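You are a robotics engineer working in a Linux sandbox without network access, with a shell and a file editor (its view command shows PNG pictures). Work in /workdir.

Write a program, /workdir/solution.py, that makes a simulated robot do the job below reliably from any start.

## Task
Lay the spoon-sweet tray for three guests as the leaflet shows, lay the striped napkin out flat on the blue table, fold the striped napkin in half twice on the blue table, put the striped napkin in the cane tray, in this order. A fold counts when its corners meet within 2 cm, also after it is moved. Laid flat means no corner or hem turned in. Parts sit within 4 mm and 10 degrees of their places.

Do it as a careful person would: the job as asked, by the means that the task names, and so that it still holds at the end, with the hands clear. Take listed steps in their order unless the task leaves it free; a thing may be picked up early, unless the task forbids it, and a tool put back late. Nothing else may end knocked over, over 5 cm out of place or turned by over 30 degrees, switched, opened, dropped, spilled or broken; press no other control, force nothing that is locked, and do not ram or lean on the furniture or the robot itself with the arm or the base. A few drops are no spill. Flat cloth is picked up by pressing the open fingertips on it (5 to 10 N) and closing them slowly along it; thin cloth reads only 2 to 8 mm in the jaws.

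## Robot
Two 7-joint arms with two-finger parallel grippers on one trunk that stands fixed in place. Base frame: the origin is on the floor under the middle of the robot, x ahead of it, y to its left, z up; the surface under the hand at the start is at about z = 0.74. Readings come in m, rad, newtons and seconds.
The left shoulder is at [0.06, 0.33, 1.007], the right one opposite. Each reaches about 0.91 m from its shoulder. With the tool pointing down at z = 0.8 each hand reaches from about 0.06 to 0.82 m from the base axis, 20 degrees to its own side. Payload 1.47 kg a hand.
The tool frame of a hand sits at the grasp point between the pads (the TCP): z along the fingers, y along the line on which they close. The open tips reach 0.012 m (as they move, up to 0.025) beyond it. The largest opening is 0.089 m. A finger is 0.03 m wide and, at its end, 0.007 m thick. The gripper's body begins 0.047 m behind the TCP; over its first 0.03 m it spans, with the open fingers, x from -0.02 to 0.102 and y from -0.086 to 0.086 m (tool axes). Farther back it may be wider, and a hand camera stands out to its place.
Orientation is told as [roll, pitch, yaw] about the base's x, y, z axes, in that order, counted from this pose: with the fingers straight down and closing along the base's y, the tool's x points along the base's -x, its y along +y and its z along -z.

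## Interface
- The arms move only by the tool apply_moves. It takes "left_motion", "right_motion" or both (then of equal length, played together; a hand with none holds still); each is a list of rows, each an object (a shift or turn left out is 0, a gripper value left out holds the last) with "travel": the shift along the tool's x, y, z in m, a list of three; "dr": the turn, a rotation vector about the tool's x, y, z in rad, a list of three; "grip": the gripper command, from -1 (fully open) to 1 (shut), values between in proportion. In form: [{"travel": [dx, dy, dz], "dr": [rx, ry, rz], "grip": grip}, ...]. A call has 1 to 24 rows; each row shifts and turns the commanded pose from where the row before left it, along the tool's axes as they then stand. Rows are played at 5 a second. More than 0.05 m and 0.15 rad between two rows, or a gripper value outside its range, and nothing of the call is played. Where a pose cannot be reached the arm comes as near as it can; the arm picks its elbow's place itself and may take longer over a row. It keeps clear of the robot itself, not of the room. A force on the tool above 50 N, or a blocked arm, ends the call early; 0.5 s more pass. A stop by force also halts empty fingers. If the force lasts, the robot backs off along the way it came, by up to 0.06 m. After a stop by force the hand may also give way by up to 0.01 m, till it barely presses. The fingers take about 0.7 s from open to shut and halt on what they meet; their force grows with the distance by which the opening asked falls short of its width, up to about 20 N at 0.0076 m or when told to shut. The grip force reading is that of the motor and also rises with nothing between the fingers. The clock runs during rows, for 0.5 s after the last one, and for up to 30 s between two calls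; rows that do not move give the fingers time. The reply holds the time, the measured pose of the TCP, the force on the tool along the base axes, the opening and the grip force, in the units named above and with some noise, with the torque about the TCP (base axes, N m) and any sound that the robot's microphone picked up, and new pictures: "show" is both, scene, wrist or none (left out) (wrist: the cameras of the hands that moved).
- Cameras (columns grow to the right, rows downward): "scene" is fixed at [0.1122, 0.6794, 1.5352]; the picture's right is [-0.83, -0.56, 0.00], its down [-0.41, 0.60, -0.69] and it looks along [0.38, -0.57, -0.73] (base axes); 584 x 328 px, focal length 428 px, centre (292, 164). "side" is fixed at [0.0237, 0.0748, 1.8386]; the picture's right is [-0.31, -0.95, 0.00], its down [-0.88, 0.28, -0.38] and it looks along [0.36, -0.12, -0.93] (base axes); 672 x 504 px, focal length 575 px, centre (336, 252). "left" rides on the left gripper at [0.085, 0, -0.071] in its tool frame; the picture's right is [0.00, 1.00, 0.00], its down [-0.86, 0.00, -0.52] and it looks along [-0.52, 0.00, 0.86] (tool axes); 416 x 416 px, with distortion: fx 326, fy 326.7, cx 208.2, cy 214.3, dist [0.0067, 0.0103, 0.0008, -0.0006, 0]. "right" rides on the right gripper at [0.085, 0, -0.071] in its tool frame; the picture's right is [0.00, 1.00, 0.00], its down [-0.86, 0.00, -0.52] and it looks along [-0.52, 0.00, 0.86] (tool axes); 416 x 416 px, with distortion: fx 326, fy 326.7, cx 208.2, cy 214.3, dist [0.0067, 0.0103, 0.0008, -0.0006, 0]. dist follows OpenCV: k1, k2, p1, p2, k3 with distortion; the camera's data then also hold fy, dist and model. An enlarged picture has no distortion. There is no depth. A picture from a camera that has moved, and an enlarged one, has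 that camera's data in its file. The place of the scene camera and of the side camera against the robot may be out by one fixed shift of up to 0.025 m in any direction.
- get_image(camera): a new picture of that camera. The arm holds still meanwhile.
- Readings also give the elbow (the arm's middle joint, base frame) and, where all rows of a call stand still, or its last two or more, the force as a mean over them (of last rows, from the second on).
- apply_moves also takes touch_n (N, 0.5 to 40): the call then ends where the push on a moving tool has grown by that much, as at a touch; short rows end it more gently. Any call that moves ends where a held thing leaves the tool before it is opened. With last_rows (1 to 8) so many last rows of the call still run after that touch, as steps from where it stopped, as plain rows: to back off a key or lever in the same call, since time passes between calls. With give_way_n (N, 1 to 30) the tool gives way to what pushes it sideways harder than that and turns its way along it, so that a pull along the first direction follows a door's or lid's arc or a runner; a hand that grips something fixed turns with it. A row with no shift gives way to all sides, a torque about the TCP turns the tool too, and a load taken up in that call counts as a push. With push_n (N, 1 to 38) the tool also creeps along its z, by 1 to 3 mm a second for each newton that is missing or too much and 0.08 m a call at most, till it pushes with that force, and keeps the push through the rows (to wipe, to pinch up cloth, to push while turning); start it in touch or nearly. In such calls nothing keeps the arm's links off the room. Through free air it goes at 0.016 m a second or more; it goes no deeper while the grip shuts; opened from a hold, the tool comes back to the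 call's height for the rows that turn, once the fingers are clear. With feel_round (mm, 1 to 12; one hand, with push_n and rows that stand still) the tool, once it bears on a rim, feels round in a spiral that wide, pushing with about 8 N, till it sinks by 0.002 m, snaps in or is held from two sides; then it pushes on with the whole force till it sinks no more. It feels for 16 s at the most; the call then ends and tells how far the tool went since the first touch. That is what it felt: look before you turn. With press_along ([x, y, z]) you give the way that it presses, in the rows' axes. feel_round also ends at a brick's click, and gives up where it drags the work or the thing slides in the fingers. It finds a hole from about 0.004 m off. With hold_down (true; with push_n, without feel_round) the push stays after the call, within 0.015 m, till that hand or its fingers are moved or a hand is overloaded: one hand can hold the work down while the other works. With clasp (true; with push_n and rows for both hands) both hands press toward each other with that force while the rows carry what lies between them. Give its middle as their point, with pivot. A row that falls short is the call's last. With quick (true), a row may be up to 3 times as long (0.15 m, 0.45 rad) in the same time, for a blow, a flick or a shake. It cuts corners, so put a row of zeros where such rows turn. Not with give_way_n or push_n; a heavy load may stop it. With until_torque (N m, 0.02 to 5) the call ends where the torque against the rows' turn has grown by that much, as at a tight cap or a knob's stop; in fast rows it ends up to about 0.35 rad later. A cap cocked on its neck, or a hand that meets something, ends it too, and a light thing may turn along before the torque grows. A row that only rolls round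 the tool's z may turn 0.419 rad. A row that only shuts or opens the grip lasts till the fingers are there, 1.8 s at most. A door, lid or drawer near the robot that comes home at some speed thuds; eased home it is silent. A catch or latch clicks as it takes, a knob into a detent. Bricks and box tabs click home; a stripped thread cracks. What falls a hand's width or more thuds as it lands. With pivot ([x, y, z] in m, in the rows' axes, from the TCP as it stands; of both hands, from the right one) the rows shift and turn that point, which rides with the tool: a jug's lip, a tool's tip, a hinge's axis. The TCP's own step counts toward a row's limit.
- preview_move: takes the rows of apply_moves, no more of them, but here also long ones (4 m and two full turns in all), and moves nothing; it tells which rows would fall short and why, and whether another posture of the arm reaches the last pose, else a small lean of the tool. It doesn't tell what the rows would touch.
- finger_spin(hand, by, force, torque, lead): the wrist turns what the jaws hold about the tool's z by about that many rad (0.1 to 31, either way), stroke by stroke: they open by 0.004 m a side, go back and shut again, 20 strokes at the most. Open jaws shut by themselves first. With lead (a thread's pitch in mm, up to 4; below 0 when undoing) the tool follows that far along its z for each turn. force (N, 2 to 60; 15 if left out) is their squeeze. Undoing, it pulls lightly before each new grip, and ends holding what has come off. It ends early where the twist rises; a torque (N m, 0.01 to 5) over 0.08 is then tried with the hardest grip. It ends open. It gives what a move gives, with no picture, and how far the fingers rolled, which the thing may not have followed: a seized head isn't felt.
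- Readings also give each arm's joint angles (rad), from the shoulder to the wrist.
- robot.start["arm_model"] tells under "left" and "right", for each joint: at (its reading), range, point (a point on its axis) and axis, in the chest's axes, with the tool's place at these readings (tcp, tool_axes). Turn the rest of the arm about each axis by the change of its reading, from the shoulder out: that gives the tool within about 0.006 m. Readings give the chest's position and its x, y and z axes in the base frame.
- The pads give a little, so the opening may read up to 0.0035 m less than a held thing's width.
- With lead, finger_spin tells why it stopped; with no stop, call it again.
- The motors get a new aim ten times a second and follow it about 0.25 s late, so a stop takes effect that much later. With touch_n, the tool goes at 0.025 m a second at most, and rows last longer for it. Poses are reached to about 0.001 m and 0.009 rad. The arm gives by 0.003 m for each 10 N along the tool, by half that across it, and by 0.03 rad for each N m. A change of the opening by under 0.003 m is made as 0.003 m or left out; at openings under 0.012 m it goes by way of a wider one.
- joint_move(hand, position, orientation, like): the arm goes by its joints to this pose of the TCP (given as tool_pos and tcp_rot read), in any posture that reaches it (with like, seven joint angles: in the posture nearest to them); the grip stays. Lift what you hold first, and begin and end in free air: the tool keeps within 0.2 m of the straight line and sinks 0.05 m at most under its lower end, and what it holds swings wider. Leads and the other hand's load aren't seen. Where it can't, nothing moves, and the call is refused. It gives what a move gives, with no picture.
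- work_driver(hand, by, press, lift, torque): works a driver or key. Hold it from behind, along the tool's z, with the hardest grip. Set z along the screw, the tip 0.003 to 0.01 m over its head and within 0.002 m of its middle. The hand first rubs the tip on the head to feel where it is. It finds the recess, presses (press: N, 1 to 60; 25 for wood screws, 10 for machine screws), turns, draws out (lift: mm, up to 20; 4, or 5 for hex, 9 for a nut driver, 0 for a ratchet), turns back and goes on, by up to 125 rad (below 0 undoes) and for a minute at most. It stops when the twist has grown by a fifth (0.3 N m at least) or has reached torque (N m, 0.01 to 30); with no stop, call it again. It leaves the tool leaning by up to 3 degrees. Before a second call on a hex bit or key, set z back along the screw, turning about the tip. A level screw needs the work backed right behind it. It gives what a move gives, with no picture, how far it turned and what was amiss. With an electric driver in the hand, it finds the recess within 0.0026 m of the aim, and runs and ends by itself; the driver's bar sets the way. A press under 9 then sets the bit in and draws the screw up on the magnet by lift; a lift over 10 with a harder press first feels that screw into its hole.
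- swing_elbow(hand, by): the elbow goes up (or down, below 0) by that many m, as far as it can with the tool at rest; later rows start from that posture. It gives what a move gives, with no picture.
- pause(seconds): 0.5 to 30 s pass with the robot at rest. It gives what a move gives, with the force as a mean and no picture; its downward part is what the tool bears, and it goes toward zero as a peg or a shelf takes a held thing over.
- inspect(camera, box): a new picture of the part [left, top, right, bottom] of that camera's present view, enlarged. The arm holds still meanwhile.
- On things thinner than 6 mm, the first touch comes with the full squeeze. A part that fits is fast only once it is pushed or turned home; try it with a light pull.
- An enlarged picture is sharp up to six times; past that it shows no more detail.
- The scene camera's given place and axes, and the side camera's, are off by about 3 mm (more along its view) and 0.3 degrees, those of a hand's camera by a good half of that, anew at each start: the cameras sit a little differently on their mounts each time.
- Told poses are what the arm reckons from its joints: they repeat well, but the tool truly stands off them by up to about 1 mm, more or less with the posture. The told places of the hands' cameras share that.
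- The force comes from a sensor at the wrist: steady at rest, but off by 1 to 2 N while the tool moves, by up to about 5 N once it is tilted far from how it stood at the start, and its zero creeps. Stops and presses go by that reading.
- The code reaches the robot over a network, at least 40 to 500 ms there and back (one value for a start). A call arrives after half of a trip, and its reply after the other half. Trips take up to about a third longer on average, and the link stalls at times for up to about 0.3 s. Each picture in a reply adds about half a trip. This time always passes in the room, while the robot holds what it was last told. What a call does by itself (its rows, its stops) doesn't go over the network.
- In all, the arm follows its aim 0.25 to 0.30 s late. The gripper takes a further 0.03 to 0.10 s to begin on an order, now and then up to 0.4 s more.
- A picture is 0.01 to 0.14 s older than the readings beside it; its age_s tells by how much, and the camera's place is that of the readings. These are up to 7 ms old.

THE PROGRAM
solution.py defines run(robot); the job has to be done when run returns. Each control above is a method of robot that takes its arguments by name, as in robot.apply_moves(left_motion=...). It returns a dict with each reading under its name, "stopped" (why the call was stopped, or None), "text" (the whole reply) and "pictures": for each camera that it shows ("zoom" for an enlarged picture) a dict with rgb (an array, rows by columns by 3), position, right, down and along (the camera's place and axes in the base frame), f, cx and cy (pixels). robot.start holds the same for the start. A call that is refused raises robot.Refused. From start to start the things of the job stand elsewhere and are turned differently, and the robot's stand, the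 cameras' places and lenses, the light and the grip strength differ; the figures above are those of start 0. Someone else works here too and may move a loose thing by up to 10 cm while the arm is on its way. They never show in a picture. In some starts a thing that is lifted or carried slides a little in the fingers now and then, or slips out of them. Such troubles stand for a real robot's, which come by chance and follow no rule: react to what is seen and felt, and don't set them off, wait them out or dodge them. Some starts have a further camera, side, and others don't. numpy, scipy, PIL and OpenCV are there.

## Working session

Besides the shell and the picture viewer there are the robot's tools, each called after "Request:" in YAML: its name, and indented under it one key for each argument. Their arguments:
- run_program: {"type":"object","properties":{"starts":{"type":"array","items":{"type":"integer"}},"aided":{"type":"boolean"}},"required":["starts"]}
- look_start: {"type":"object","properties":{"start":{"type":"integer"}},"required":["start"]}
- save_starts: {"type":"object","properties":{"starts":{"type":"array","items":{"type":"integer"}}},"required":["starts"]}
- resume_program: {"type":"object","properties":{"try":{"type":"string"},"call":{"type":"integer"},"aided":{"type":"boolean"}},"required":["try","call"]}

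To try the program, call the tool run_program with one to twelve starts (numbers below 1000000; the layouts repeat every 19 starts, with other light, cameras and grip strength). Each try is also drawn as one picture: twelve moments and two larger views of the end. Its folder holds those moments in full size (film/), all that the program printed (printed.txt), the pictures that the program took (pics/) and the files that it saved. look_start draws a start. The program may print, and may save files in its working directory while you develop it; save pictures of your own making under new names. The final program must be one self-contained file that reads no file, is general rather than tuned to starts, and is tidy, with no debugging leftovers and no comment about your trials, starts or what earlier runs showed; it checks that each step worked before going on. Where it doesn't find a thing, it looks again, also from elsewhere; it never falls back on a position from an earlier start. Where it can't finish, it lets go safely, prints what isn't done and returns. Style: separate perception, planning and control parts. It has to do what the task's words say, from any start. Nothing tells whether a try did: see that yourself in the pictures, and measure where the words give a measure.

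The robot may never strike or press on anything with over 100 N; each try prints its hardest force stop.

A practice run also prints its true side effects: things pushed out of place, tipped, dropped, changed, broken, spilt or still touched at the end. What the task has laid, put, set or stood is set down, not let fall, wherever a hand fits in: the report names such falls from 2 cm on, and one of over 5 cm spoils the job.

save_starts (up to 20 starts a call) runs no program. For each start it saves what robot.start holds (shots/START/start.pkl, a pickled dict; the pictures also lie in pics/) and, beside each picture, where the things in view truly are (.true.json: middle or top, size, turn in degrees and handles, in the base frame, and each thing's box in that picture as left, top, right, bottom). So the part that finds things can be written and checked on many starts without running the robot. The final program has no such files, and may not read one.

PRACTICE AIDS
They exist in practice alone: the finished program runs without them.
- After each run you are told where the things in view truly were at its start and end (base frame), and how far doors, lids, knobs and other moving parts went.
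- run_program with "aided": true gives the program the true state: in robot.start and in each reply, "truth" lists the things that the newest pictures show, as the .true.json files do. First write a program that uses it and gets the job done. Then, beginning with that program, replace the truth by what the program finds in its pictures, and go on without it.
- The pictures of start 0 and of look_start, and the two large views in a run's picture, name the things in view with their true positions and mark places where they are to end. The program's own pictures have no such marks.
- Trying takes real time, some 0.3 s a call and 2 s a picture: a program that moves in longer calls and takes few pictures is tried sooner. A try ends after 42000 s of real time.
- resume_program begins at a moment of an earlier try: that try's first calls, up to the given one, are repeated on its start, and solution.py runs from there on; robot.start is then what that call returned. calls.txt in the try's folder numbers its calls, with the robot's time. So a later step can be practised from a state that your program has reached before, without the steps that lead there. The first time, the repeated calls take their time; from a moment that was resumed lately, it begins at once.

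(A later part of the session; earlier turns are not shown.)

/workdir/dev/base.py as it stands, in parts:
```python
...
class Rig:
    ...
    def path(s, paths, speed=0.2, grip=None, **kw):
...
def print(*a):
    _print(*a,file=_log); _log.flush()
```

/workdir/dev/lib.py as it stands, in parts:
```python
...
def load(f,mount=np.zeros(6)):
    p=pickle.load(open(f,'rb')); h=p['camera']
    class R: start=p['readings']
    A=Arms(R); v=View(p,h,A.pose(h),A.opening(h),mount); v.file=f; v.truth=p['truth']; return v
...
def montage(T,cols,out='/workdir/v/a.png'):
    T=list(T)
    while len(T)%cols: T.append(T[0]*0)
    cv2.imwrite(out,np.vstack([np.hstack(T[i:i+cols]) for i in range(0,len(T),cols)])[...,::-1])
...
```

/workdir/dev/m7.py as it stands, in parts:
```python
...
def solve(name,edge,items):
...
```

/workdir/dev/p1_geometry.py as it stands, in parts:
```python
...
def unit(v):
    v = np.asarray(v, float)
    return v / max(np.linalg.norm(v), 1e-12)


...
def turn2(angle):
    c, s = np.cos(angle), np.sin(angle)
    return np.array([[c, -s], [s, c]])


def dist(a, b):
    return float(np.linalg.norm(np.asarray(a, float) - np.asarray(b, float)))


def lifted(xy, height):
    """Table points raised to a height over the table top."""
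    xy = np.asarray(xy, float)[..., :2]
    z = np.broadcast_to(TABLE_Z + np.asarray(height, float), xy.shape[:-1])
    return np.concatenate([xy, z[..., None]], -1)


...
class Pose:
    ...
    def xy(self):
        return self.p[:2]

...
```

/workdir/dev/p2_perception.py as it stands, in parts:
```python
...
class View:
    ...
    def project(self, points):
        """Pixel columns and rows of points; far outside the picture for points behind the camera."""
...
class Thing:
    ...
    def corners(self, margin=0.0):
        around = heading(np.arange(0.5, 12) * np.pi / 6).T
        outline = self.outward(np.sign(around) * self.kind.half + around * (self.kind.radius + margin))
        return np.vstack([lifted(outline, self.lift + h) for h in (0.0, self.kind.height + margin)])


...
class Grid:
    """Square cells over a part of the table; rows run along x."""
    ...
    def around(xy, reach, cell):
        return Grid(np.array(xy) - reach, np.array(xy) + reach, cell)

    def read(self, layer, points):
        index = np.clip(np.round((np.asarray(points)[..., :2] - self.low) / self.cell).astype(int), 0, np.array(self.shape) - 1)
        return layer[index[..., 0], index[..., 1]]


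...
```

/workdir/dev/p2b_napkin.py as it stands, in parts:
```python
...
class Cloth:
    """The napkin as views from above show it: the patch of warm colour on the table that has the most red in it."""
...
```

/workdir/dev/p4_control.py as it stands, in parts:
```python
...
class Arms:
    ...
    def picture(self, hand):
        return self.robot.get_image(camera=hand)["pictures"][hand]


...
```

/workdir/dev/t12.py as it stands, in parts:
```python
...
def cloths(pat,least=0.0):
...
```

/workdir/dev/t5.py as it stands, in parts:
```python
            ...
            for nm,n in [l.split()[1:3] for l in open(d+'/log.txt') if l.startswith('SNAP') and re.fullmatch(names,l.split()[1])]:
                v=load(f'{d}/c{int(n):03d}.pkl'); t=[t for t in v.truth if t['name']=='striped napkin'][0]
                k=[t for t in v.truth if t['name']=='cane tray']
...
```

```bash
cd /workdir/dev; cat > t13.py <<'E'
# cache near-flat cloths
import sys; sys.path.insert(0,'/workdir/dev')
from t12 import *
out=[]
for pat in ('031*','032*'):
    for d,n,act,v,t,c in cloths(pat,0.88):
        out.append(dict(d=d[-3:],n=n,act=act,C=np.array(t['own_corners']),open=t['lies_open'],low=c.grid.low,shape=c.mask.shape,mask=np.packbits(c.mask)))
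pickle.dump(out,open('/workdir/dev/flat.pk','wb')); print(len(out))
E
time OMP_NUM_THREADS=1 python3 t13.py
cat > t14.py <<'E'
import sys; sys.path.insert(0,'/workdir/dev')
from lib import *
def flats():
    for r in pickle.load(open('/workdir/dev/flat.pk','rb')):
        c=Cloth.__new__(Cloth); c.grid=g=Grid(r['low'],r['low']+(np.array(r['shape'])-0.5)*0.001,0.001); c.mask=np.unpackbits(r['mask'])[:np.prod(r['shape'])].reshape(r['shape'])>0
        c.share=c.mask.sum()*(0.001/0.27)**2; c.inside=(ndimage.distance_transform_edt(c.mask)-ndimage.distance_transform_edt(~c.mask))*0.001
        c.centre=g.xy[c.mask].mean(0); c.outline=g.xy[c.mask&~ndimage.binary_erosion(c.mask)]
        yield r,c
if __name__=='__main__':
    rows=[]
    for r,c in flats():
        K=c.corners(); S=np.linalg.norm(K-np.roll(K,1,0),axis=1)*1000; C=r['C']; I=c.grid.read(c.inside,C)*1000
        TS=np.linalg.norm(C-np.roll(C,1,0),axis=1)*1000
        D=[dist(K[0],K[2])*1000,dist(K[1],K[3])*1000]
        rows.append((TS.min(),'%s#%d%s sh%.3f T%.2f true%3d in%2d z%2d | side%3d pair%3d diag %3d %3d'%(r['d'],r['n'],r['act'][:1].ljust(1),c.share,r['open'],TS.min(),I.max(),(C[:,2].max()-.74)*1000,S.min(),(S+np.roll(S,1)).min()/2,min(D),max(D))))
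    for a,s in sorted(rows,reverse=True):
        if a>240 and not s[7:8]=='S': print(s)
E
OMP_NUM_THREADS=1 python3 t14.py
```

```text
165
174#570E sh1.031 T0.98 true274 in 1 z 2 | side272 pair272 diag 380 391
173#386E sh1.040 T0.99 true271 in 4 z 9 | side271 pair272 diag 384 386
164#369E sh1.026 T0.99 true271 in 2 z 6 | side268 pair269 diag 379 386
160#401E sh1.038 T0.98 true271 in-1 z 4 | side270 pair271 diag 381 387
173#354E sh1.041 T0.99 true270 in 2 z 6 | side270 pair272 diag 382 388
183#538E sh1.015 T0.97 true270 in 1 z 3 | side268 pair269 diag 380 383
163#447E sh1.042 T0.99 true269 in 2 z 5 | side270 pair271 diag 379 389
176#333E sh1.042 T0.98 true268 in 5 z 4 | side270 pair270 diag 383 387
175#693E sh1.017 T0.98 true268 in-1 z 6 | side265 pair266 diag 376 385
179#712E sh1.008 T0.97 true268 in 1 z 7 | side266 pair266 diag 378 381
173#322E sh1.035 T0.98 true267 in 1 z 6 | side266 pair270 diag 384 385
175#485E sh0.996 T0.95 true267 in 1 z11 | side264 pair265 diag 369 389
174#693E sh1.022 T0.97 true267 in 1 z 1 | side266 pair266 diag 379 381
167#496E sh1.032 T0.99 true266 in 4 z10 | side266 pair268 diag 374 387
172#356E sh1.018 T0.96 true266 in 2 z 6 | side267 pair267 diag 377 384
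174#479E sh1.023 T0.98 true265 in 1 z 3 | side264 pair265 diag 375 385
165#620E sh1.031 T0.98 true265 in 2 z 9 | side265 pair267 diag 378 385
175#573E sh0.986 T0.94 true264 in 2 z 7 | side263 pair265 diag 369 382
175#403E sh1.002 T0.97 true264 in 1 z11 | side262 pair264 diag 366 384
166#375E sh1.022 T0.97 true263 in 2 z 3 | side263 pair265 diag 376 387
183#337E sh1.038 T0.99 true263 in 2 z14 | side265 pair268 diag 381 385
175#626E sh0.957 T0.91 true262 in-1 z 8 | side262 pair264 diag 373 379
172#528E sh0.991 T0.93 true262 in 3 z 6 | side261 pair263 diag 367 382
160#382E sh0.985 T0.94 true262 in 1 z 3 | side259 pair262 diag 370 380
179#432E sh1.033 T0.98 true261 in 3 z13 | side260 pair265 diag 377 382
164#335E sh1.009 T0.97 true260 in 2 z12 | side260 pair261 diag 375 376
178#824E sh1.006 T0.96 true260 in 1 z 6 | side259 pair261 diag 365 382
167#476E sh1.015 T0.97 true260 in 1 z 4 | side253 pair260 diag 366 384
175#726E sh0.967 T0.92 true259 in-1 z 7 | side257 pair259 diag 364 382
160#486E sh1.000 T0.94 true259 in 2 z 8 | side256 pair259 diag 372 377
160#526E sh0.994 T0.93 true259 in 1 z 3 | side257 pair260 diag 372 375
181#787E sh1.011 T0.97 true258 in 1 z 1 | side262 pair263 diag 375 382
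163#430E sh1.000 T0.95 true258 in 1 z 6 | side246 pair257 diag 356 388
164#352E sh1.014 T0.98 true258 in 2 z11 | side258 pair261 diag 374 378
170#662E sh1.014 T0.98 true258 in 7 z 1 | side257 pair262 diag 366 385
163#412E sh1.033 T0.98 true258 in 1 z 6 | side257 pair262 diag 370 385
178#759E sh1.004 T0.96 true257 in 1 z 8 | side257 pair258 diag 363 379
181#595E sh0.987 T0.95 true257 in-1 z 4 | side258 pair259 diag 369 379
160#504E sh0.994 T0.95 true257 in-1 z 2 | side255 pair261 diag 374 374
176#402E sh1.025 T0.97 true256 in 5 z 3 | side260 pair264 diag 379 381
181#690E sh1.009 T0.97 true256 in 4 z 2 | side253 pair261 diag 375 380
183#629E sh0.985 T0.94 true255 in 1 z10 | side256 pair260 diag 364 386
168#692E sh1.037 T0.98 true254 in 5 z 8 | side258 pair262 diag 376 382
168#587E sh1.036 T0.99 true254 in 5 z 8 | side256 pair262 diag 376 382
168#604E sh1.040 T0.99 true254 in 5 z 8 | side259 pair263 diag 376 384
170#640E sh0.993 T0.96 true254 in 6 z 1 | side257 pair259 diag 359 383
168#570E sh1.035 T0.98 true253 in 5 z 8 | side260 pair263 diag 376 382
160#543E sh0.949 T0.89 true253 in-1 z 2 | side250 pair254 diag 363 375
168#709E sh1.035 T0.99 true253 in 6 z 8 | side255 pair261 diag 376 381
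168#658E sh1.044 T0.99 true253 in 5 z 8 | side264 pair265 diag 377 385
172#635E sh1.020 T0.97 true252 in 7 z23 | side260 pair261 diag 366 381
168#553E sh1.039 T0.99 true252 in 6 z 9 | side262 pair263 diag 376 384
168#675E sh1.038 T0.98 true252 in 5 z 8 | side257 pair262 diag 376 381
168#641E sh1.042 T0.99 true252 in 5 z 8 | side261 pair264 diag 376 385
163#374E sh1.021 T0.97 true252 in 2 z11 | side258 pair259 diag 367 379
176#469E sh0.989 T0.93 true251 in 5 z10 | side253 pair262 diag 379 379
168#624E sh1.046 T0.99 true251 in 6 z 8 | side263 pair264 diag 375 387
178#858E sh0.940 T0.90 true250 in 1 z 8 | side248 pair256 diag 366 374
183#440E sh0.967 T0.92 true250 in 1 z 5 | side249 pair258 diag 367 374
177#448E sh0.991 T0.95 true250 in11 z20 | side257 pair257 diag 368 379
168#535E sh1.003 T0.95 true249 in 6 z 8 | side260 pair261 diag 368 379
170#620E sh0.950 T0.92 true247 in 7 z 1 | side245 pair252 diag 354 377
173#559E sh0.978 T0.93 true246 in 2 z 4 | side247 pair259 diag 373 379
178#742x sh0.928 T0.89 true246 in 1 z33 | side233 pair242 diag 344 366
173#464E sh0.961 T0.91 true244 in 1 z 5 | side245 pair256 diag 366 379
160#467E sh0.969 T0.92 true244 in 2 z 7 | side246 pair254 diag 372 374
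165#788E sh1.023 T0.97 true242 in10 z12 | side257 pair258 diag 362 381
169#357E sh1.013 T0.95 true242 in16 z 9 | side252 pair262 diag 361 385
177#496E sh0.913 T0.86 true242 in 2 z 4 | side241 pair252 diag 359 364
177#530E sh0.964 T0.92 true241 in 2 z 6 | side247 pair252 diag 364 375
163#392E sh0.980 T0.93 true241 in 2 z12 | side239 pair251 diag 358 373
real	0m17.831s
user	0m15.587s
sys	0m3.115s
```

```bash
cd /workdir/dev; cat > t15.py <<'E'
# zoom on the worst corner: t15.py cols start:n,n ...
import sys; sys.path.insert(0,'/workdir/dev')
from t5 import *
cols=int(sys.argv[1]); T=[]; size=220
for a in sys.argv[2:]:
    pat,ns=a.split(':'); d=sorted(glob.glob(f'/workdir/runs/*start{pat}'))[-1]
    for n in ns.split(','):
        v=load(f'{d}/c{int(n):03d}.pkl'); t=[t for t in v.truth if t['name']=='striped napkin'][0]; C=np.array(t['own_corners'])
        S=np.linalg.norm(C-np.roll(C,1,0),axis=1); k=(S+np.roll(S,-1)-3*C[:,2]*0).argmin()
        W=0.055; g=Grid.around(C[k,:2]+0.03*unit(C[:,:2].mean(0)-C[k,:2]),W,2*W/size)
        o=cv2.remap(v.picture['rgb'],v.project(lifted(g.xy,0.001)).astype(np.float32),None,cv2.INTER_CUBIC)[size-1::-1,size-1::-1].copy()
        q=size-1-(C[k,:2]-g.low)/g.cell; cv2.circle(o,(int(round(q[1])),int(round(q[0]))),3,(0,255,0),1)
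        cv2.putText(o,'%s#%s c%d z%d %d/%d'%(pat,n,k,round((C[k,2]-.74)*1000),S[k]*1000,np.roll(S,-1)[k]*1000),(3,13),0,0.4,(255,255,255),1); T.append(o)
montage(T,cols)
E
OMP_NUM_THREADS=1 python3 t15.py 6 168:692,658,535 170:662,640 176:333,402,469 172:635 177:448 165:788 169:357 163:412,374 164:352 181:787,690 183:629
```

```text
(no output)
```

View /workdir/v/a.png

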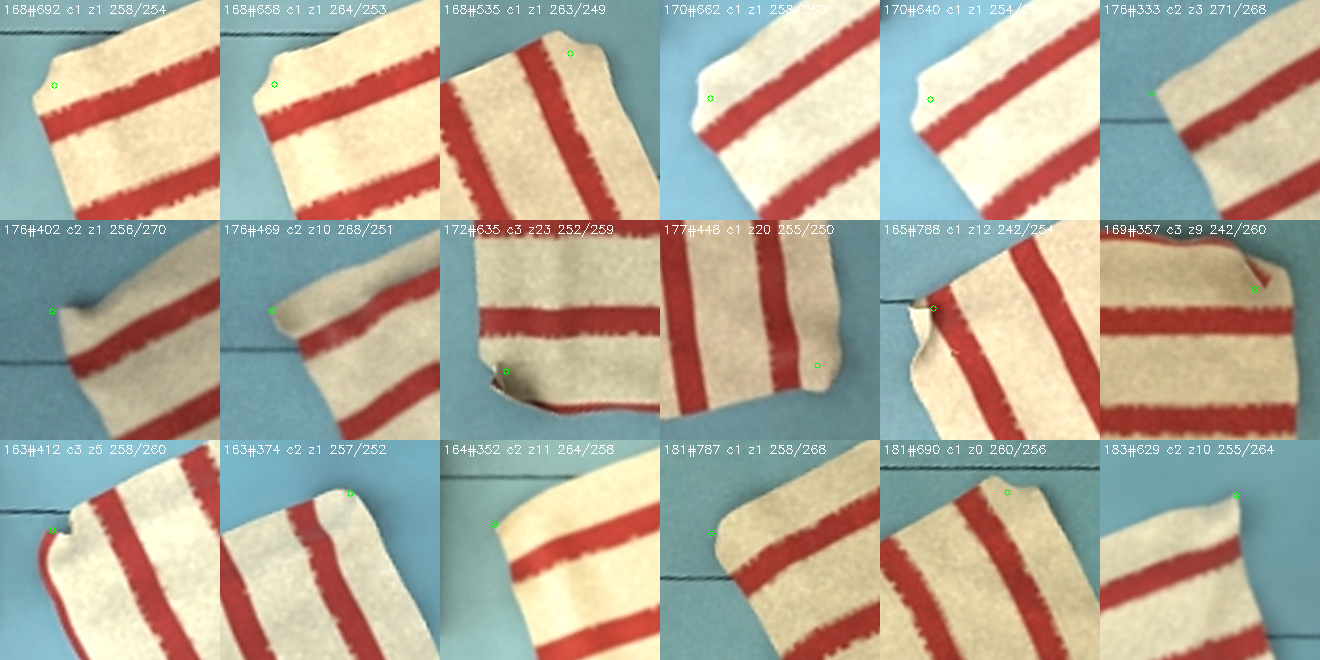

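```bash
cd /workdir/dev; cat > t16.py <<'E'
# for each spread: which corners were held, and each corner's shortfall before/after
import sys,glob,re,pickle; import numpy as np
for d in sorted(glob.glob('/workdir/runs/'+sys.argv[1]),key=lambda s:int(s.split('start')[-1])):
    out=[]; C=None; edge=None
    for l in open(d+'/log.txt'):
        if l.startswith('SNAP view'):
            n=int(l.split()[2]); t=[t for t in pickle.load(open(f'{d}/c{n:03d}.pkl','rb'))['truth'] if t['name']=='striped napkin']
            if not t: continue
            C=np.array(t[0]['own_corners']); S=np.linalg.norm(C-np.roll(C,-1,0),axis=1)*1000
            out.append('#%d(%s)'%(n,' '.join('%d'%(s-200) for s in S) if t[0]['lies_open']>0.85 else '%.1f'%t[0]['lies_open'])); edge=None
        elif l.startswith('EDGE'): edge=[np.array(list(map(float,m))) for m in re.findall(r'Tip\((-?[\d.]+) (-?[\d.]+)',l)]
        elif l.startswith('TUG'): edge=None; out.append('t')
        elif l.startswith(('SMOOTH','FOLD','STOW')): out.append(l[0])
        elif l.startswith('PINCH') and edge:
            o=''
            for e in edge:
                r=np.linalg.norm(C[:,:2]-e,axis=1); o+=str(r.argmin()) if r.min()<0.035 else '?'
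            out.append('h'+o)
    print(d[-3:],' '.join(out))
E
python3 t16.py '031*'; python3 t16.py '032*' | cut -c1-420
```

```text
160 #310(0.3) h3? #327(0.4) h30 #347(0.6) h?1 #365(0.8) h30 #382(71 70 67 62) h21 #401(75 74 74 71) F #416(0.5) F #431(0.3) h?? #449(0.4) h21 #467(76 69 44 74) h30 #486(59 73 68 66) h21 #504(68 66 57 72) h30 #526(59 73 65 66) h21 #543(70 53 55 72) h30
161 #386(0.3) t #400(0.3) h3? #420(0.5) h20 #440(0.5) h20 #460(0.5) h21 #479(0.4) h21 #498(0.4) h20 #519(0.5) h?1 #539(0.4) h?1 #558(0.4) h?1 #578(0.4) h?1 #598(0.4) h20 #621(0.5) h?3 #644(0.4) h?3
162 
163 #317(0.3) h3? #335(0.7) h01 #354(53 58 28 57) h32 #374(66 57 52 64) h01 #392(63 54 56 41) h32 #412(73 71 58 60) h01 #430(58 59 58 68) h32 #447(72 71 69 73) F #461(0.5) F #475(0.3) h?? #489(0.3) h?0 #508(0.3) h3? #523(0.3) h?? #540(0.3) h??
164 #289(0.3) t #300(0.4) h3? #317(0.8) h30 #335(67 61 60 76) h30 #352(69 64 58 75) h21 #369(71 71 72 76) F #384(0.5) F #401(0.3) h?? #415(0.3) h?1 #435(0.3) h20 #449(0.3) h20 #466(0.3) h20 #482(0.3) h20 #497(0.3) h20
165 #546(0.3) t #558(0.3) h?0 #579(0.7) h21 #601(0.8) h30 #620(66 65 71 74) F #637(0.5) t #648(0.4) h20 #669(0.3) h20 #691(0.3) t #703(0.3) h20 #725(0.4) h20 #745(0.4) h30 #766(39 52 52 45) h23 #788(42 54 60 54) h10
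166 #324(0.3) t #335(0.4) h30 #356(0.7) h23 #375(63 73 79 67) F #394(0.5) h?? #412(0.5) h?? #430(0.5) h?? #447(0.5) h?? #464(0.5) h?? #482(0.5) h?? #499(0.5) h?? #517(0.5) h?? #535(0.5) h?? #552(0.5) h??
167 #378(0.3) t #392(0.3) h3? #414(0.5) h23 #437(48 63 11 64) h23 #456(54 65 14 59) h12 #476(60 60 72 67) h03 #496(66 66 69 73) F #510(0.5) F #526(0.2) t #538(0.2) t #549(0.2) t #563(0.3) t #574(0.2) t #588(0.2) t
168 #481(0.3) h02 #500(0.5) h01 #518(0.8) h32 #535(63 49 69 62) h03 #553(62 52 72 75) h03 #570(59 53 71 75) h03 #587(56 54 71 75) h03 #604(59 54 73 77) h03 #624(63 51 72 78) h03 #641(63 52 71 77) h03 #658(64 53 71 76) h03 #675(58 52 72 76) h03 #692(58 54 72 74) h03 #709(56 53 71 75) h12
169 #249(0.3) t #261(0.3) h3? #278(0.5) h1? #297(0.8) h03 #318(63 64 20 58) h01 #337(63 67 32 15) h12 #357(60 72 42 60) h12 #377(26 67 42 56) h12 #394(22 74 40 53) h12 #411(17 77 45 53) h12 #431(32 77 44 57) h12 #448(25 77 44 53) h12 #468(28 77 44 55) h12 #485(20 77 43 53) h12
170 #397(0.3) h0? #418(0.4) h12 #439(0.4) h12 #459(0.4) h12 #479(0.4) h12 #499(0.4) h?2 #519(0.4) h?2 #538(0.3) h?2 #558(0.3) h03 #577(0.7) h12 #598(59 61 25 38) h03 #620(51 60 47 63) h12 #640(54 63 62 68) h03 #662(58 60 70 71) h12
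171 #348(0.3) h0? #369(0.4) h32 #385(0.4) h32 #401(0.4) h32 #418(0.4) h32 #434(0.4) h32 #450(0.4) h32 #466(0.4) h32 #482(0.4) h32 #499(0.4) h32 #515(0.4) h32 #531(0.4) h32 #547(0.4) h32 #563(0.4) h32
172 #301(0.3) t #315(0.3) h30 #338(0.6) h21 #356(67 75 71 66) S #373(57 73 67 68) S #390(64 74 68 69) S #404(72 76 73 75) F #422(0.5) F #439(0.3) t #451(0.4) h?? #473(0.5) h13 #494(0.5) h13 #511(0.5) h32 #528(66 62 67 65) S #543(66 73 71 69) F #559(0.5) h32 #576(0.5) h0? #596(0.5) h?1 #616(0.7) h21 #635(69 68 52 59) S #652(0.8) S #667(60 67 47 42) S #684(65 74 51 54) S #703(0.4) t
173 #249(0.3) t #260(0.3) h30 #281(0.7) h21 #301(69 73 -13 66) h30 #322(71 73 67 77) F #337(0.5) h20 #354(70 74 72 73) F #369(0.5) h20 #386(73 73 71 71) F #401(0.5) t #413(0.4) h10 #431(69 73 50 0) S #446(0.7) h21 #464(67 69 44 77) S #479(59 69 55 65) S #494(0.8) S #508(62 76 65 67) S #525(68 68 61 67) S #542(0.8) h21 #559(72 73 46 73) S #574(69 73 66 74) F #590(0.5) F #607(0.3) t #620(0.3) h1?
174 #425(0.3) t #439(0.4) h3? #460(0.8) h30 #479(67 65 71 74) S #494(68 69 67 74) S #509(72 71 68 74) S #523(68 71 64 72) S #538(67 73 64 74) S #553(71 71 66 76) h01 #570(75 75 74 76) F #585(0.5) F #599(0.3) S #632(0.4) h?3 #649(0.5) h03 #672(72 47 -7 49) h01 #693(73 72 68 67) F #707(0.5) F #722(0.3) t #735(0.2) h23 #754(0.3) h23 #777(0.3) h21 #794(0.6) h?3 #810(0.6) h1? #827(0.6) t
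175 #350(0.3) t #364(0.3) h?0 #383(0.6) h21 #403(66 64 68 68) S #420(59 62 61 69) S #435(59 66 63 74) S #450(62 68 61 73) S #465(60 61 51 69) h21 #485(67 69 67 76) S #500(49 67 61 69) S #517(65 61 60 68) h30 #537(0.8) h21 #555(-7 65 55 74) h30 #573(64 66 67 71) S #590(45 65 64 55) S #605(0.8) h23 #626(67 73 62 72) S #641(62 59 63 69) S #656(57 66 60 64) S #673(52 70 65 66) h10 #693(71 76 68 74) F #708(0.5) h02 #726(5
176 #284(0.3) t #295(0.4) h3? #312(0.8) h30 #333(69 71 68 75) F #351(0.5) h20 #368(0.5) h2? #385(0.8) h30 #402(70 56 70 76) S #417(64 62 71 75) S #434(68 70 56 74) S #449(0.8) h21 #469(71 68 51 72) S #484(69 74 65 75) F #499(0.5) F #513(0.3) t #526(0.2) t #536(0.2) t #546(0.2) t #561(0.2) t #573(0.5) h?? #591(0.5) h21 #612(0.5) h23 #629(0.5) h2? #646(0.7) h10
177 #348(0.3) t #359(0.3) t #371(0.3) h30 #388(0.3) h20 #410(0.4) h30 #428(0.7) h32 #448(55 50 71 72) S #463(0.8) S #478(0.8) h12 #496(47 64 42 69) S #511(0.8) h03 #530(41 74 69 59) S #547(62 68 63 64) S #564(0.8) S #579(0.8) S
178 #471(0.3) t #483(0.3) t #497(0.3) h?0 #515(0.7) h21 #532(0.8) h?1 #549(0.8) h01 #569(62 38 26 57) S #586(0.3) h01 #601(0.3) h01 #620(0.3) t #632(0.3) h30 #652(0.4) h?0 #671(0.5) h10 #689(0.8) h10 #706(65 71 53 5) S #723(46 54 59 48) h23 #742(46 56 56 51) h23 #759(62 65 70 57) S #774(62 60 67 52) S #789(0.7) h10 #806(0.8) h23 #824(60 65 74 66) S #839(71 40 67 54) h10 #858(65 70 72 50) S
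179 #379(0.3) t #391(0.4) h3? #412(70 16 16 74) h01 #432(76 61 66 76) S #447(73 62 68 69) S #464(65 61 73 67) S #481(71 65 76 69) S #498(75 70 76 73) F #512(0.5) F #530(0.4) t #541(0.5) h?? #563(0.5) h30 #580(0.5) h?? #601(0.3) h31 #618(0.3) t #630(0.3) h1? #651(0.5) h13 #671(0.5) h03 #691(0.6) h01 #712(75 68 68 71) F #727(0.5) F #741(0.3) S #773(0.4) h?2 #793(0.4) h12
180 #337(0.3) t #351(0.3) h20 #371(0.5) h21 #394(0.5) h21 #413(0.5) t #425(0.4) h?? #447(0.3) t #460(0.3) t #474(0.3) h?0 #493(0.3) t #505(0.4) t #519(0.4) t #530(0.4) t #543(0.4) t #555(0.4) t #568(0.4) t #584(0.5) t #597(0.3) h12 #621(0.3) t #637(0.3) h02 #654(0.4) h02 #675(0.4) h12 #694(0.7) h03 #714(14 55 36 35) S
181 #487(0.3) t #498(0.3) t #509(0.3) t #521(0.3) h2? #541(0.3) h2? #558(0.4) h30 #576(0.6) h32 #595(61 57 74 72) S #610(59 54 71 67) S #627(71 54 66 67) S #643(69 68 76 75) S #658(57 63 72 65) S #672(62 66 72 65) h01 #690(60 56 72 72) S #705(49 48 70 63) S #722(58 48 71 67) S #737(51 57 70 63) S #751(55 59 70 66) S #768(64 67 71 72) h03 #787(58 68 75 73) S #802(52 61 71 66) S #818(60 70 74 67) S #833(0.8) S #848(66 
182 #260(0.3) t #272(0.4) h3? #290(0.8) h01 #312(40 55 -7 72) h3? #332(0.8) S #352(0.5) t #363(0.6) t #378(0.5) t #390(0.4) h?3 #410(0.6) h?3 #429(0.5) h?3 #451(0.5) h?3 #470(0.5) h?3 #492(0.5) h10 #510(0.8) h10 #529(0.8) h10 #549(0.8) t #561(0.4) h1? #582(0.5) h?2 #602(0.8) h03 #626(0.8) h12 #648(0.8) h03 #669(67 54 7 47) S #686(0.8) h12
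183 #291(0.3) t #303(0.4) h3? #320(0.8) h01 #337(75 69 63 74) F #353(0.5) F #367(0.3) t #381(0.4) h?? #405(0.4) h?1 #423(0.6) h01 #440(64 69 50 70) S #457(68 65 65 72) S #474(69 62 63 61) S #491(67 64 55 64) S #506(69 67 48 69) S #518(65 67 58 68) h32 #538(72 72 70 71) F #552(0.5) F #567(0.3) t #580(0.3) t #592(0.3) h?2 #612(0.6) h03 #629(68 55 64 77) S #644(51 62 61 73) S #661(63 69 55 70) S
```

```bash
cd /workdir/dev; cat > t17.py <<'E'
from t14 import *
def quad(c):
    K=c.corners(); lines=[]
    for a,b in zip(K,np.roll(K,-1,0)):
        along=unit(b-a); out=turn2(-np.pi/2)@along
        s,o=((c.outline-a)@np.array([along,out]).T).T
        P=c.outline[(s>0.02)&(s<dist(a,b)-0.02)&(np.abs(o)<0.05)]
        vx,vy,x,y=cv2.fitLine((P*1000).astype(np.float32),cv2.DIST_HUBER,2,0.01,0.01).ravel(); n=np.array([vy,-vx]); lines.append((*n,n@(x/1000,y/1000)))
    L=np.array(lines)
    return np.array([np.linalg.solve(L[[k-1,k],:2],L[[k-1,k],2]) for k in range(4)])
rows=[]
for r,c in flats():
    K=c.corners(); S=np.linalg.norm(K-np.roll(K,1,0),axis=1)*1000; C=r['C']; I=c.grid.read(c.inside,C)*1000
    TS=np.linalg.norm(C-np.roll(C,1,0),axis=1)*1000; Q=quad(c); QS=np.linalg.norm(Q-np.roll(Q,1,0),axis=1)*1000
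    dc=-c.grid.read(c.inside,Q).min()*1000
    dh=-c.grid.read(c.inside,np.vstack([Q+(np.roll(Q,1,0)-Q)*t for t in np.linspace(0.12,0.88,30)])).min()*1000
    rows.append((TS.min(),'%s#%d%s sh%.2f T%.2f true%3d in%2d z%2d | side%3d Q%3d dc%2d dh%2d'%(r['d'],r['n'],r['act'][:1].ljust(1),c.share,r['open'],TS.min(),I.max(),(C[:,2].max()-.74)*1000,S.min(),QS.min(),dc,dh)))
for a,s in sorted(rows,reverse=True):
    if a>240 and not s[7:8]=='S': print(s)
E
OMP_NUM_THREADS=1 python3 t17.py
```

```text
174#570E sh1.03 T0.98 true274 in 1 z 2 | side272 Q269 dc 2 dh 2
173#386E sh1.04 T0.99 true271 in 4 z 9 | side271 Q273 dc 3 dh 2
164#369E sh1.03 T0.99 true271 in 2 z 6 | side268 Q269 dc 2 dh 1
160#401E sh1.04 T0.98 true271 in-1 z 4 | side270 Q270 dc 4 dh 1
173#354E sh1.04 T0.99 true270 in 2 z 6 | side270 Q272 dc 3 dh 2
183#538E sh1.02 T0.97 true270 in 1 z 3 | side268 Q265 dc 5 dh 2
163#447E sh1.04 T0.99 true269 in 2 z 5 | side270 Q272 dc 4 dh 1
176#333E sh1.04 T0.98 true268 in 5 z 4 | side270 Q270 dc 5 dh 2
175#693E sh1.02 T0.98 true268 in-1 z 6 | side265 Q267 dc 3 dh 2
179#712E sh1.01 T0.97 true268 in 1 z 7 | side266 Q264 dc 3 dh 2
173#322E sh1.03 T0.98 true267 in 1 z 6 | side266 Q269 dc 2 dh 2
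175#485E sh1.00 T0.95 true267 in 1 z11 | side264 Q260 dc 4 dh 8
174#693E sh1.02 T0.97 true267 in 1 z 1 | side266 Q265 dc 6 dh 4
167#496E sh1.03 T0.99 true266 in 4 z10 | side266 Q269 dc 6 dh 1
172#356E sh1.02 T0.96 true266 in 2 z 6 | side267 Q266 dc 5 dh 3
174#479E sh1.02 T0.98 true265 in 1 z 3 | side264 Q269 dc 7 dh 4
165#620E sh1.03 T0.98 true265 in 2 z 9 | side265 Q267 dc 7 dh 1
175#573E sh0.99 T0.94 true264 in 2 z 7 | side263 Q253 dc 6 dh 7
175#403E sh1.00 T0.97 true264 in 1 z11 | side262 Q264 dc 8 dh 3
166#375E sh1.02 T0.97 true263 in 2 z 3 | side263 Q264 dc 4 dh 3
183#337E sh1.04 T0.99 true263 in 2 z14 | side265 Q273 dc 8 dh 1
175#626E sh0.96 T0.91 true262 in-1 z 8 | side262 Q253 dc 2 dh 5
172#528E sh0.99 T0.93 true262 in 3 z 6 | side261 Q261 dc 6 dh 2
160#382E sh0.98 T0.94 true262 in 1 z 3 | side259 Q249 dc 6 dh 5
179#432E sh1.03 T0.98 true261 in 3 z13 | side260 Q270 dc10 dh 2
164#335E sh1.01 T0.97 true260 in 2 z12 | side260 Q266 dc10 dh 2
178#824E sh1.01 T0.96 true260 in 1 z 6 | side259 Q265 dc 9 dh 4
167#476E sh1.01 T0.97 true260 in 1 z 4 | side253 Q263 dc10 dh 2
175#726E sh0.97 T0.92 true259 in-1 z 7 | side257 Q231 dc 5 dh 4
160#486E sh1.00 T0.94 true259 in 2 z 8 | side256 Q262 dc10 dh 3
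160#526E sh0.99 T0.93 true259 in 1 z 3 | side257 Q253 dc 7 dh 4
181#787E sh1.01 T0.97 true258 in 1 z 1 | side262 Q262 dc 5 dh 2
163#430E sh1.00 T0.95 true258 in 1 z 6 | side246 Q249 dc12 dh 2
164#352E sh1.01 T0.98 true258 in 2 z11 | side258 Q267 dc 9 dh 1
170#662E sh1.01 T0.98 true258 in 7 z 1 | side257 Q261 dc12 dh 2
163#412E sh1.03 T0.98 true258 in 1 z 6 | side257 Q267 dc10 dh 2
178#759E sh1.00 T0.96 true257 in 1 z 8 | side257 Q265 dc 8 dh 2
181#595E sh0.99 T0.95 true257 in-1 z 4 | side258 Q263 dc 6 dh 2
160#504E sh0.99 T0.95 true257 in-1 z 2 | side255 Q253 dc 7 dh 4
176#402E sh1.02 T0.97 true256 in 5 z 3 | side260 Q265 dc 7 dh 5
181#690E sh1.01 T0.97 true256 in 4 z 2 | side253 Q266 dc12 dh 2
183#629E sh0.99 T0.94 true255 in 1 z10 | side256 Q258 dc 7 dh 2
168#692E sh1.04 T0.98 true254 in 5 z 8 | side258 Q269 dc11 dh 1
168#587E sh1.04 T0.99 true254 in 5 z 8 | side256 Q269 dc12 dh 2
168#604E sh1.04 T0.99 true254 in 5 z 8 | side259 Q271 dc11 dh 2
170#640E sh0.99 T0.96 true254 in 6 z 1 | side257 Q260 dc11 dh 2
168#570E sh1.04 T0.98 true253 in 5 z 8 | side260 Q271 dc11 dh 2
160#543E sh0.95 T0.89 true253 in-1 z 2 | side250 Q224 dc 5 dh 7
168#709E sh1.04 T0.99 true253 in 6 z 8 | side255 Q269 dc12 dh 1
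168#658E sh1.04 T0.99 true253 in 5 z 8 | side264 Q271 dc11 dh 2
172#635E sh1.02 T0.97 true252 in 7 z23 | side260 Q269 dc15 dh 2
168#553E sh1.04 T0.99 true252 in 6 z 9 | side262 Q270 dc11 dh 2
168#675E sh1.04 T0.98 true252 in 5 z 8 | side257 Q270 dc11 dh 1
168#641E sh1.04 T0.99 true252 in 5 z 8 | side261 Q270 dc12 dh 1
163#374E sh1.02 T0.97 true252 in 2 z11 | side258 Q266 dc15 dh 3
176#469E sh0.99 T0.93 true251 in 5 z10 | side253 Q250 dc 5 dh 3
168#624E sh1.05 T0.99 true251 in 6 z 8 | side263 Q269 dc12 dh 1
178#858E sh0.94 T0.90 true250 in 1 z 8 | side248 Q220 dc 4 dh 3
183#440E sh0.97 T0.92 true250 in 1 z 5 | side249 Q257 dc 9 dh11
177#448E sh0.99 T0.95 true250 in11 z20 | side257 Q264 dc 7 dh 3
168#535E sh1.00 T0.95 true249 in 6 z 8 | side260 Q264 dc12 dh 2
170#620E sh0.95 T0.92 true247 in 7 z 1 | side245 Q245 dc12 dh 2
173#559E sh0.98 T0.93 true246 in 2 z 4 | side247 Q254 dc 3 dh 2
178#742x sh0.93 T0.89 true246 in 1 z33 | side233 Q246 dc12 dh 7
173#464E sh0.96 T0.91 true244 in 1 z 5 | side245 Q241 dc 7 dh 5
160#467E sh0.97 T0.92 true244 in 2 z 7 | side246 Q241 dc 5 dh 4
165#788E sh1.02 T0.97 true242 in10 z12 | side257 Q269 dc15 dh 5
169#357E sh1.01 T0.95 true242 in16 z 9 | side252 Q262 dc17 dh 3
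177#496E sh0.91 T0.86 true242 in 2 z 4 | side241 Q244 dc 3 dh 2
177#530E sh0.96 T0.92 true241 in 2 z 6 | side247 Q256 dc11 dh 2
163#392E sh0.98 T0.93 true241 in 2 z12 | side239 Q257 dc14 dh 7
```

```bash
cd /workdir/runs; for d in 032_start180 032_start177 031_start165; do echo == $d; grep -n -i "force on the tool\|blocked\|above 50\|stopped" $d/log.txt | grep -v touch | cut -c1-260 | head -5; done; cat /workdir/dev/sum.sh; tail -5 032_start180/calls.txt
```

```text
== 032_start180
147:  #114 t207/305 put<seat_part<persist L P(0.4619 0.5009 h0.1148 y3.58 l0.00,0.00) F[0.0,0.3,-0.5] w0.0387 g0 stopped in row 3 (left hand): the held thing left the tool; the commanded p
557:  #452 t1023/1679 work_jaws<pinch_up<spread R P(0.3937 -0.0745 h0.0239 y2.07 l0.01,-0.01) F[-1.0,0.4,0.9] w0.0450 g0 stopped in row 4 (right hand): the held thing left the tool; the commanded 
578:  #465 t1054/1725 work_jaws<pinch_up<spread R P(0.3297 -0.2667 h0.0245 y3.11 l0.00,0.00) F[-0.8,1.2,-0.5] w0.0384 g0 stopped in row 5 (right hand): the held thing left the tool; the commanded 
579:  #466 t1055/1728 set_opening<pinch_up<spread R P(0.3304 -0.2666 h0.0246 y3.11 l0.00,0.00) F[-0.8,1.1,1.1] w0.0015 g20 stopped in row 3 (right hand): the force on the tool passed its limit at 61
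790:  #609 t1517/2997 trace<spread<flatten L P(0.5634 -0.0955 h0.2350 y2.20 l0.07,-0.05) F[1.2,-0.8,0.2] w0.0056 g0 R P(0.6475 -0.2309 h0.2387 y2.20 l-0.00,0.00) F[-1.0,1.3,0.0] w0.0028 g15 stopped in row 17 (left hand): the held thing left the tool; the comma
== 032_start177
760:  #592 t1301/2090 travel<park<take_turn L P(0.3799 0.0568 h0.1536 y2.72 l0.08,-0.07) F[12.0,-17.4,-3.4] w0.0000 g23 stopped in row 6 (right hand): the force on the tool passed its limit at 53
== 031_start165
130:  #98 t205/236 travel<aim<put L P(0.4800 0.2597 h0.1652 y2.85 l0.00,0.01) F[-0.9,-0.2,0.0] w0.0385 g0 stopped in row 6 (left hand): the held thing left the tool; the commanded p
411:  #343 t633/650 travel<aim<put L P(0.5547 0.2755 h0.1648 y2.80 l-0.00,-0.00) F[-0.5,0.3,-0.2] w0.0385 g0 stopped in row 7 (left hand): the held thing left the tool; the commanded p
666:  #575 t1130/1326 rise<smooth_out<spread L P(0.2475 -0.2423 h0.0244 y2.06 l0.00,0.01) F[-0.6,-0.4,-0.3] w0.0376 g0 R P(0.3737 -0.4724 h0.0264 y2.07 l0.00,0.00) F[1.0,0.4,-0.9] w0.0376 g0 the right upper arm leant on something, up to 8 N stopped in row 2 (l
754:  #640 t1346/1804 pinch_up<spread<fold_and_stow R P(0.3135 -0.0778 h0.0656 y4.72 l-0.04,0.02) F[0.4,-0.3,-1.1] w0.0449 g0 stopped in row 2 (right hand): the force on the tool passed its limit at 53
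for d in "$@"; do echo "== $d"; grep -h "DOWN\|SETBACK" $d/log.txt | sed 's/\[[^]]*\]//' | awk '/^DOWN/{printf "%s%.1f ", ($3==0?" "substr($2,1,1)":":""), $4*1000; next} {sub("SETBACK ",""); printf "[%s] ", $0}' | cut -c1-700; echo; done
737 1921.4 s apply_moves
738 1922.7 s apply_moves
739 1926.4 s apply_moves
740 1926.6 s get_image
741 1929.5 s apply_moves
```

```bash
cd /workdir/runs; sed -n 570,582p 032_start180/log.txt | cut -c1-250; echo; sed -n 752,762p 032_start177/log.txt | cut -c1-250; echo; sed -n 746,756p 031_start165/log.txt | cut -c1-250; grep SITE 032_start180/log.txt 032_start177/log.txt 031_start165/log.txt; cat ../dev/raw.py
```

```text
EDGE Tip(0.327 -0.267 t2.3 l0.18) Tip(0.491 -0.214 t0.5 l0.09) 0.543 -0.0385
EDGE Tip(0.491 -0.214 t0.5 l0.09) Tip(0.659 -0.319 t1.5 l0.17) 0.0106 -0.0697
EDGE Tip(0.491 -0.214 t0.5 l0.09) Tip(0.650 -0.280 t0.5 l0.15) -0.1036 -0.0796
TUG Tip(0.327 -0.267 t2.3 l0.18) Line(0.521 -0.101 y4.22 s0.000 h0.314 t0.0) 0.0163
  #461 t1048/1721 travel<come_over<pinch_up R P(0.3279 -0.2655 h0.0737 y3.12 l0.00,0.00) F[-0.6,1.4,-0.1] w0.0505 g0
  #462 pic right look<come_over<pinch_up [[0.329,-0.267,0.748],[0.527,-0.264,0.74],[0.595,-0.291,0.741],[0.585,-0.246,0.762]] 0.3
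  #463 t1050/1722 come_over<pinch_up<spread R P(0.3284 -0.2669 h0.0422 y3.11 l-0.01,-0.00) F[-0.7,1.5,0.3] w0.0505 g0
  #464 t1052/1724 touch_down<work_jaws<pinch_up R P(0.3292 -0.2672 h0.0226 y3.11 l-0.00,-0.00) F[-1.7,0.8,2.4] w0.0505 g0 touch
  #465 t1054/1725 work_jaws<pinch_up<spread R P(0.3297 -0.2667 h0.0245 y3.11 l0.00,0.00) F[-0.8,1.2,-0.5] w0.0384 g0 stopped in row 5 (right hand): the held thing left the tool; the commanded 
  #466 t1055/1728 set_opening<pinch_up<spread R P(0.3304 -0.2666 h0.0246 y3.11 l0.00,0.00) F[-0.8,1.1,1.1] w0.0015 g20 stopped in row 3 (right hand): the force on the tool passed its limit at 61
PINCH r1.5 0.0163 Style(opening=0.05, push=10, cover=1.0, inset=0.012, turn=0.0)
  #467 t1061/1739 trace<spread<flatten R P(0.4679 -0.1991 h0.2529 y4.22 l-0.00,-0.00) F[-0.6,1.6,-0.4] w0.0015 g21
  #468 t1064/1746 trace<spread<flatten R P(0.3615 -0.3951 h0.0311 y4.22 l-0.00,-0.00) F[-0.8,1.5,0.0] w0.0015 g21

  #584 t1283/2050 touch_down<stroke<smooth R P(0.5882 -0.2320 h0.0260 y3.89 l0.00,0.00) F[0.5,-0.9,1.1] w0.0000 g22 touch
  #585 t1287/2059 stroke<smooth<flatten R P(0.6506 -0.2889 h0.0258 y3.89 l0.01,0.00) F[-2.2,1.0,9.4] w0.0000 g22
  #586 t1288/2061 smooth<flatten<fold_and_stow R P(0.6497 -0.2896 h0.0259 y3.89 l0.00,0.00) F[0.8,-0.5,3.4] w0.0000 g22
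  #587 t1290/2064 touch_down<stroke<smooth R P(0.6492 -0.2898 h0.0260 y3.89 l0.00,0.00) F[-0.3,-0.8,1.5] w0.0000 g22 touch
  #588 t1291/2067 stroke<smooth<flatten R P(0.6494 -0.2897 h0.0259 y3.89 l0.00,0.00) F[-0.5,-1.0,2.1] w0.0000 g22
  #589 t1293/2071 touch_down<stroke<smooth L P(0.4538 -0.1035 h0.0254 y2.38 l0.01,-0.00) F[-0.6,-0.1,0.2] w0.0000 g22 touch
  #590 t1298/2082 stroke<smooth<flatten L P(0.3980 -0.0503 h0.0256 y2.38 l0.02,-0.01) F[6.1,-5.8,10.8] w0.0000 g23
  #591 t1299/2086 rise<smooth<flatten L P(0.3956 -0.0472 h0.0868 y2.38 l0.01,-0.01) F[1.8,-2.4,-0.8] w0.0000 g23 R P(0.6463 -0.2878 h0.0946 y3.89 l-0.00,0.01) F[-2.9,2.0,-0.3] w0.0000 g22
  #592 t1301/2090 travel<park<take_turn L P(0.3799 0.0568 h0.1536 y2.72 l0.08,-0.07) F[12.0,-17.4,-3.4] w0.0000 g23 stopped in row 6 (right hand): the force on the tool passed its limit at 53
  #593 t1303/2095 unwind<park<take_turn L P(0.3837 0.0516 h0.1566 y2.72 l0.10,-0.08) F[8.7,-11.3,-3.0] w0.0000 g23
UNWIND left [0.026, -0.166, 0.679, 2.435, 0.161, 0.714, 0.169]

EDGE Tip(0.301 -0.070 t1.5 l0.45) Tip(0.496 -0.274 t1.5 l0.50) 2.2316 -0.0056
EDGE Tip(0.396 -0.367 t1.5 l0.95) Tip(0.496 -0.274 t1.5 l0.50) 2.0421 -0.0628
EDGE Tip(0.496 -0.274 t1.5 l0.50) Tip(0.396 -0.367 t1.5 l0.95) 2.0421 -0.0304
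EDGE Tip(0.301 -0.070 t1.5 l0.45) Tip(0.214 -0.163 t1.4 l0.67) 1.6668 -0.0418
EDGE Tip(0.214 -0.163 t1.4 l0.67) Tip(0.301 -0.070 t1.5 l0.45) 1.6668 -0.0727
TUG Tip(0.301 -0.070 t1.5 l0.45) Line(0.344 -0.228 y1.99 s0.000 h0.006 t0.0) 0.0013
  #638 t1344/1801 travel<pinch_up<spread R P(0.3050 -0.0845 h0.0750 y4.72 l0.00,0.00) F[0.2,0.7,0.0] w0.0376 g0
  #639 pic right look<pinch_up<spread [[0.397,-0.364,0.746],[0.395,-0.359,0.741],[0.213,-0.161,0.741],[0.214,-0.165,0.742]] 0.5
  #640 t1346/1804 pinch_up<spread<fold_and_stow R P(0.3135 -0.0778 h0.0656 y4.72 l-0.04,0.02) F[0.4,-0.3,-1.1] w0.0449 g0 stopped in row 2 (right hand): the force on the tool passed its limit at 53
  #641 t1349/1809 work_jaws<pinch_up<spread R P(0.3150 -0.0773 h0.0249 y4.72 l-0.03,0.02) F[0.0,0.4,1.1] w0.0449 g0 touch
  #642 t1353/1821 work_jaws<pinch_up<spread R P(0.3150 -0.0770 h0.0264 y4.71 l-0.03,0.01) F[0.2,0.5,5.3] w0.0020 g21
032_start180/log.txt:SITE [ 0.428 -0.272] 0.55
032_start177/log.txt:SITE [ 0.5   -0.188] 0.1
031_start165/log.txt:SITE [ 0.408 -0.304] 0.5
# raw.py cols size 'run*:nameregex' ... : raw SNAP pictures
import sys,re,glob,pickle,cv2,numpy as np
cols,size=int(sys.argv[1]),int(sys.argv[2]); T=[]
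for a in sys.argv[3:]:
    pat,names=a.split(':')
    for d in sorted(glob.glob(f'/workdir/runs/{pat}')):
        L=[('',n) for n in names.split(',')] if names[0].isdigit() else [l.split()[1:3] for l in open(d+'/log.txt') if l.startswith('SNAP') and re.fullmatch(names,l.split()[1])]
        for nm,n in L:
            o=cv2.resize(pickle.load(open(f'{d}/c{int(n):03d}.pkl','rb'))['rgb'],(size,size),interpolation=cv2.INTER_AREA); cv2.putText(o,d.split('/')[-1][:12]+' '+nm+' #'+n,(3,13),0,0.42,(255,255,0),1); T.append(o)
while len(T)%cols: T.append(T[0]*0)
cv2.imwrite('/workdir/v/a.png',np.vstack([np.hstack(T[i:i+cols]) for i in range(0,len(T),cols)])[...,::-1])
```

```bash
cd /workdir/dev; python3 raw.py 4 330 031_start165:637,639 032_start177:579,595 ; sed -n 733,745p ../runs/031_start165/log.txt | cut -c1-220; ls ../runs/032_start177/c59*.pkl ../runs/032_start177/c60*.pkl
```

```text
TRACE short
  #629 t1319/1766 trace<fold<fold_and_stow L P(0.1918 -0.2049 h0.1471 y2.31 l-0.00,-0.00) F[0.4,1.1,0.4] w0.0020 g20 R P(0.3583 -0.3915 h0.1514 y2.33 l-0.00,0.00) F[0.4,0.4,0.0] w0.0020 g21 left hand out of reach, approa
TRACE short
  #630 t1322/1779 trace<fold<fold_and_stow L P(0.3153 -0.0841 h0.0308 y2.33 l-0.36,-0.34) F[-0.1,1.2,1.2] w0.0020 g21 R P(0.4880 -0.2677 h0.0308 y2.33 l-0.36,-0.35) F[0.2,0.9,-0.4] w0.0020 g21
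  #631 t1323/1784 set_opening<fold<fold_and_stow L P(0.3149 -0.0842 h0.0306 y2.33 l-0.36,-0.34) F[0.4,1.1,1.1] w0.0136 g0 R P(0.4877 -0.2678 h0.0309 y2.33 l-0.36,-0.35) F[0.3,0.8,-0.3] w0.0141 g0
  #632 t1325/1788 fold<fold_and_stow<tidy_away L P(0.3323 -0.0678 h0.1344 y2.33 l-0.36,-0.34) F[0.3,1.2,0.5] w0.0136 g0 R P(0.5043 -0.2511 h0.1345 y2.33 l-0.36,-0.35) F[0.1,0.7,-0.2] w0.0141 g0
  #633 t1330/1791 travel<park<take_turn L P(0.2501 0.6210 h0.3589 y4.11 l-0.00,-0.00) F[0.3,1.4,0.8] w0.0136 g0
  #634 t1334/1793 travel<view<fold_and_stow R P(0.3983 -0.3053 h0.3625 y3.21 l0.34,0.03) F[0.1,0.3,0.2] w0.0889 g0
  #635 pic right look<view<fold_and_stow [[0.397,-0.364,0.746],[0.395,-0.359,0.741],[0.213,-0.161,0.741],[0.214,-0.165,0.742]] 0.5
  #636 t1337/1795 travel<view<fold_and_stow R P(0.3447 -0.2234 h0.3622 y3.50 l0.32,0.11) F[0.3,0.2,0.4] w0.0889 g0
  #637 pic right look<view<fold_and_stow [[0.397,-0.364,0.746],[0.395,-0.359,0.741],[0.213,-0.161,0.741],[0.214,-0.165,0.742]] 0.5
SNAP view 637 share 0.51 mis [141, 37, 146] T 0.5 [7, 269, 4, 270, 274, 265] z [6 1 1 2]
EDGE Tip(0.214 -0.163 t1.4 l0.67) Tip(0.396 -0.367 t1.5 l0.95) 2.9105 -0.004
../runs/032_start177/c595.pkl
../runs/032_start177/c599.pkl
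../runs/032_start177/c601.pkl
../runs/032_start177/c603.pkl
../runs/032_start177/c605.pkl
../runs/032_start177/c607.pkl
../runs/032_start177/c609.pkl
```

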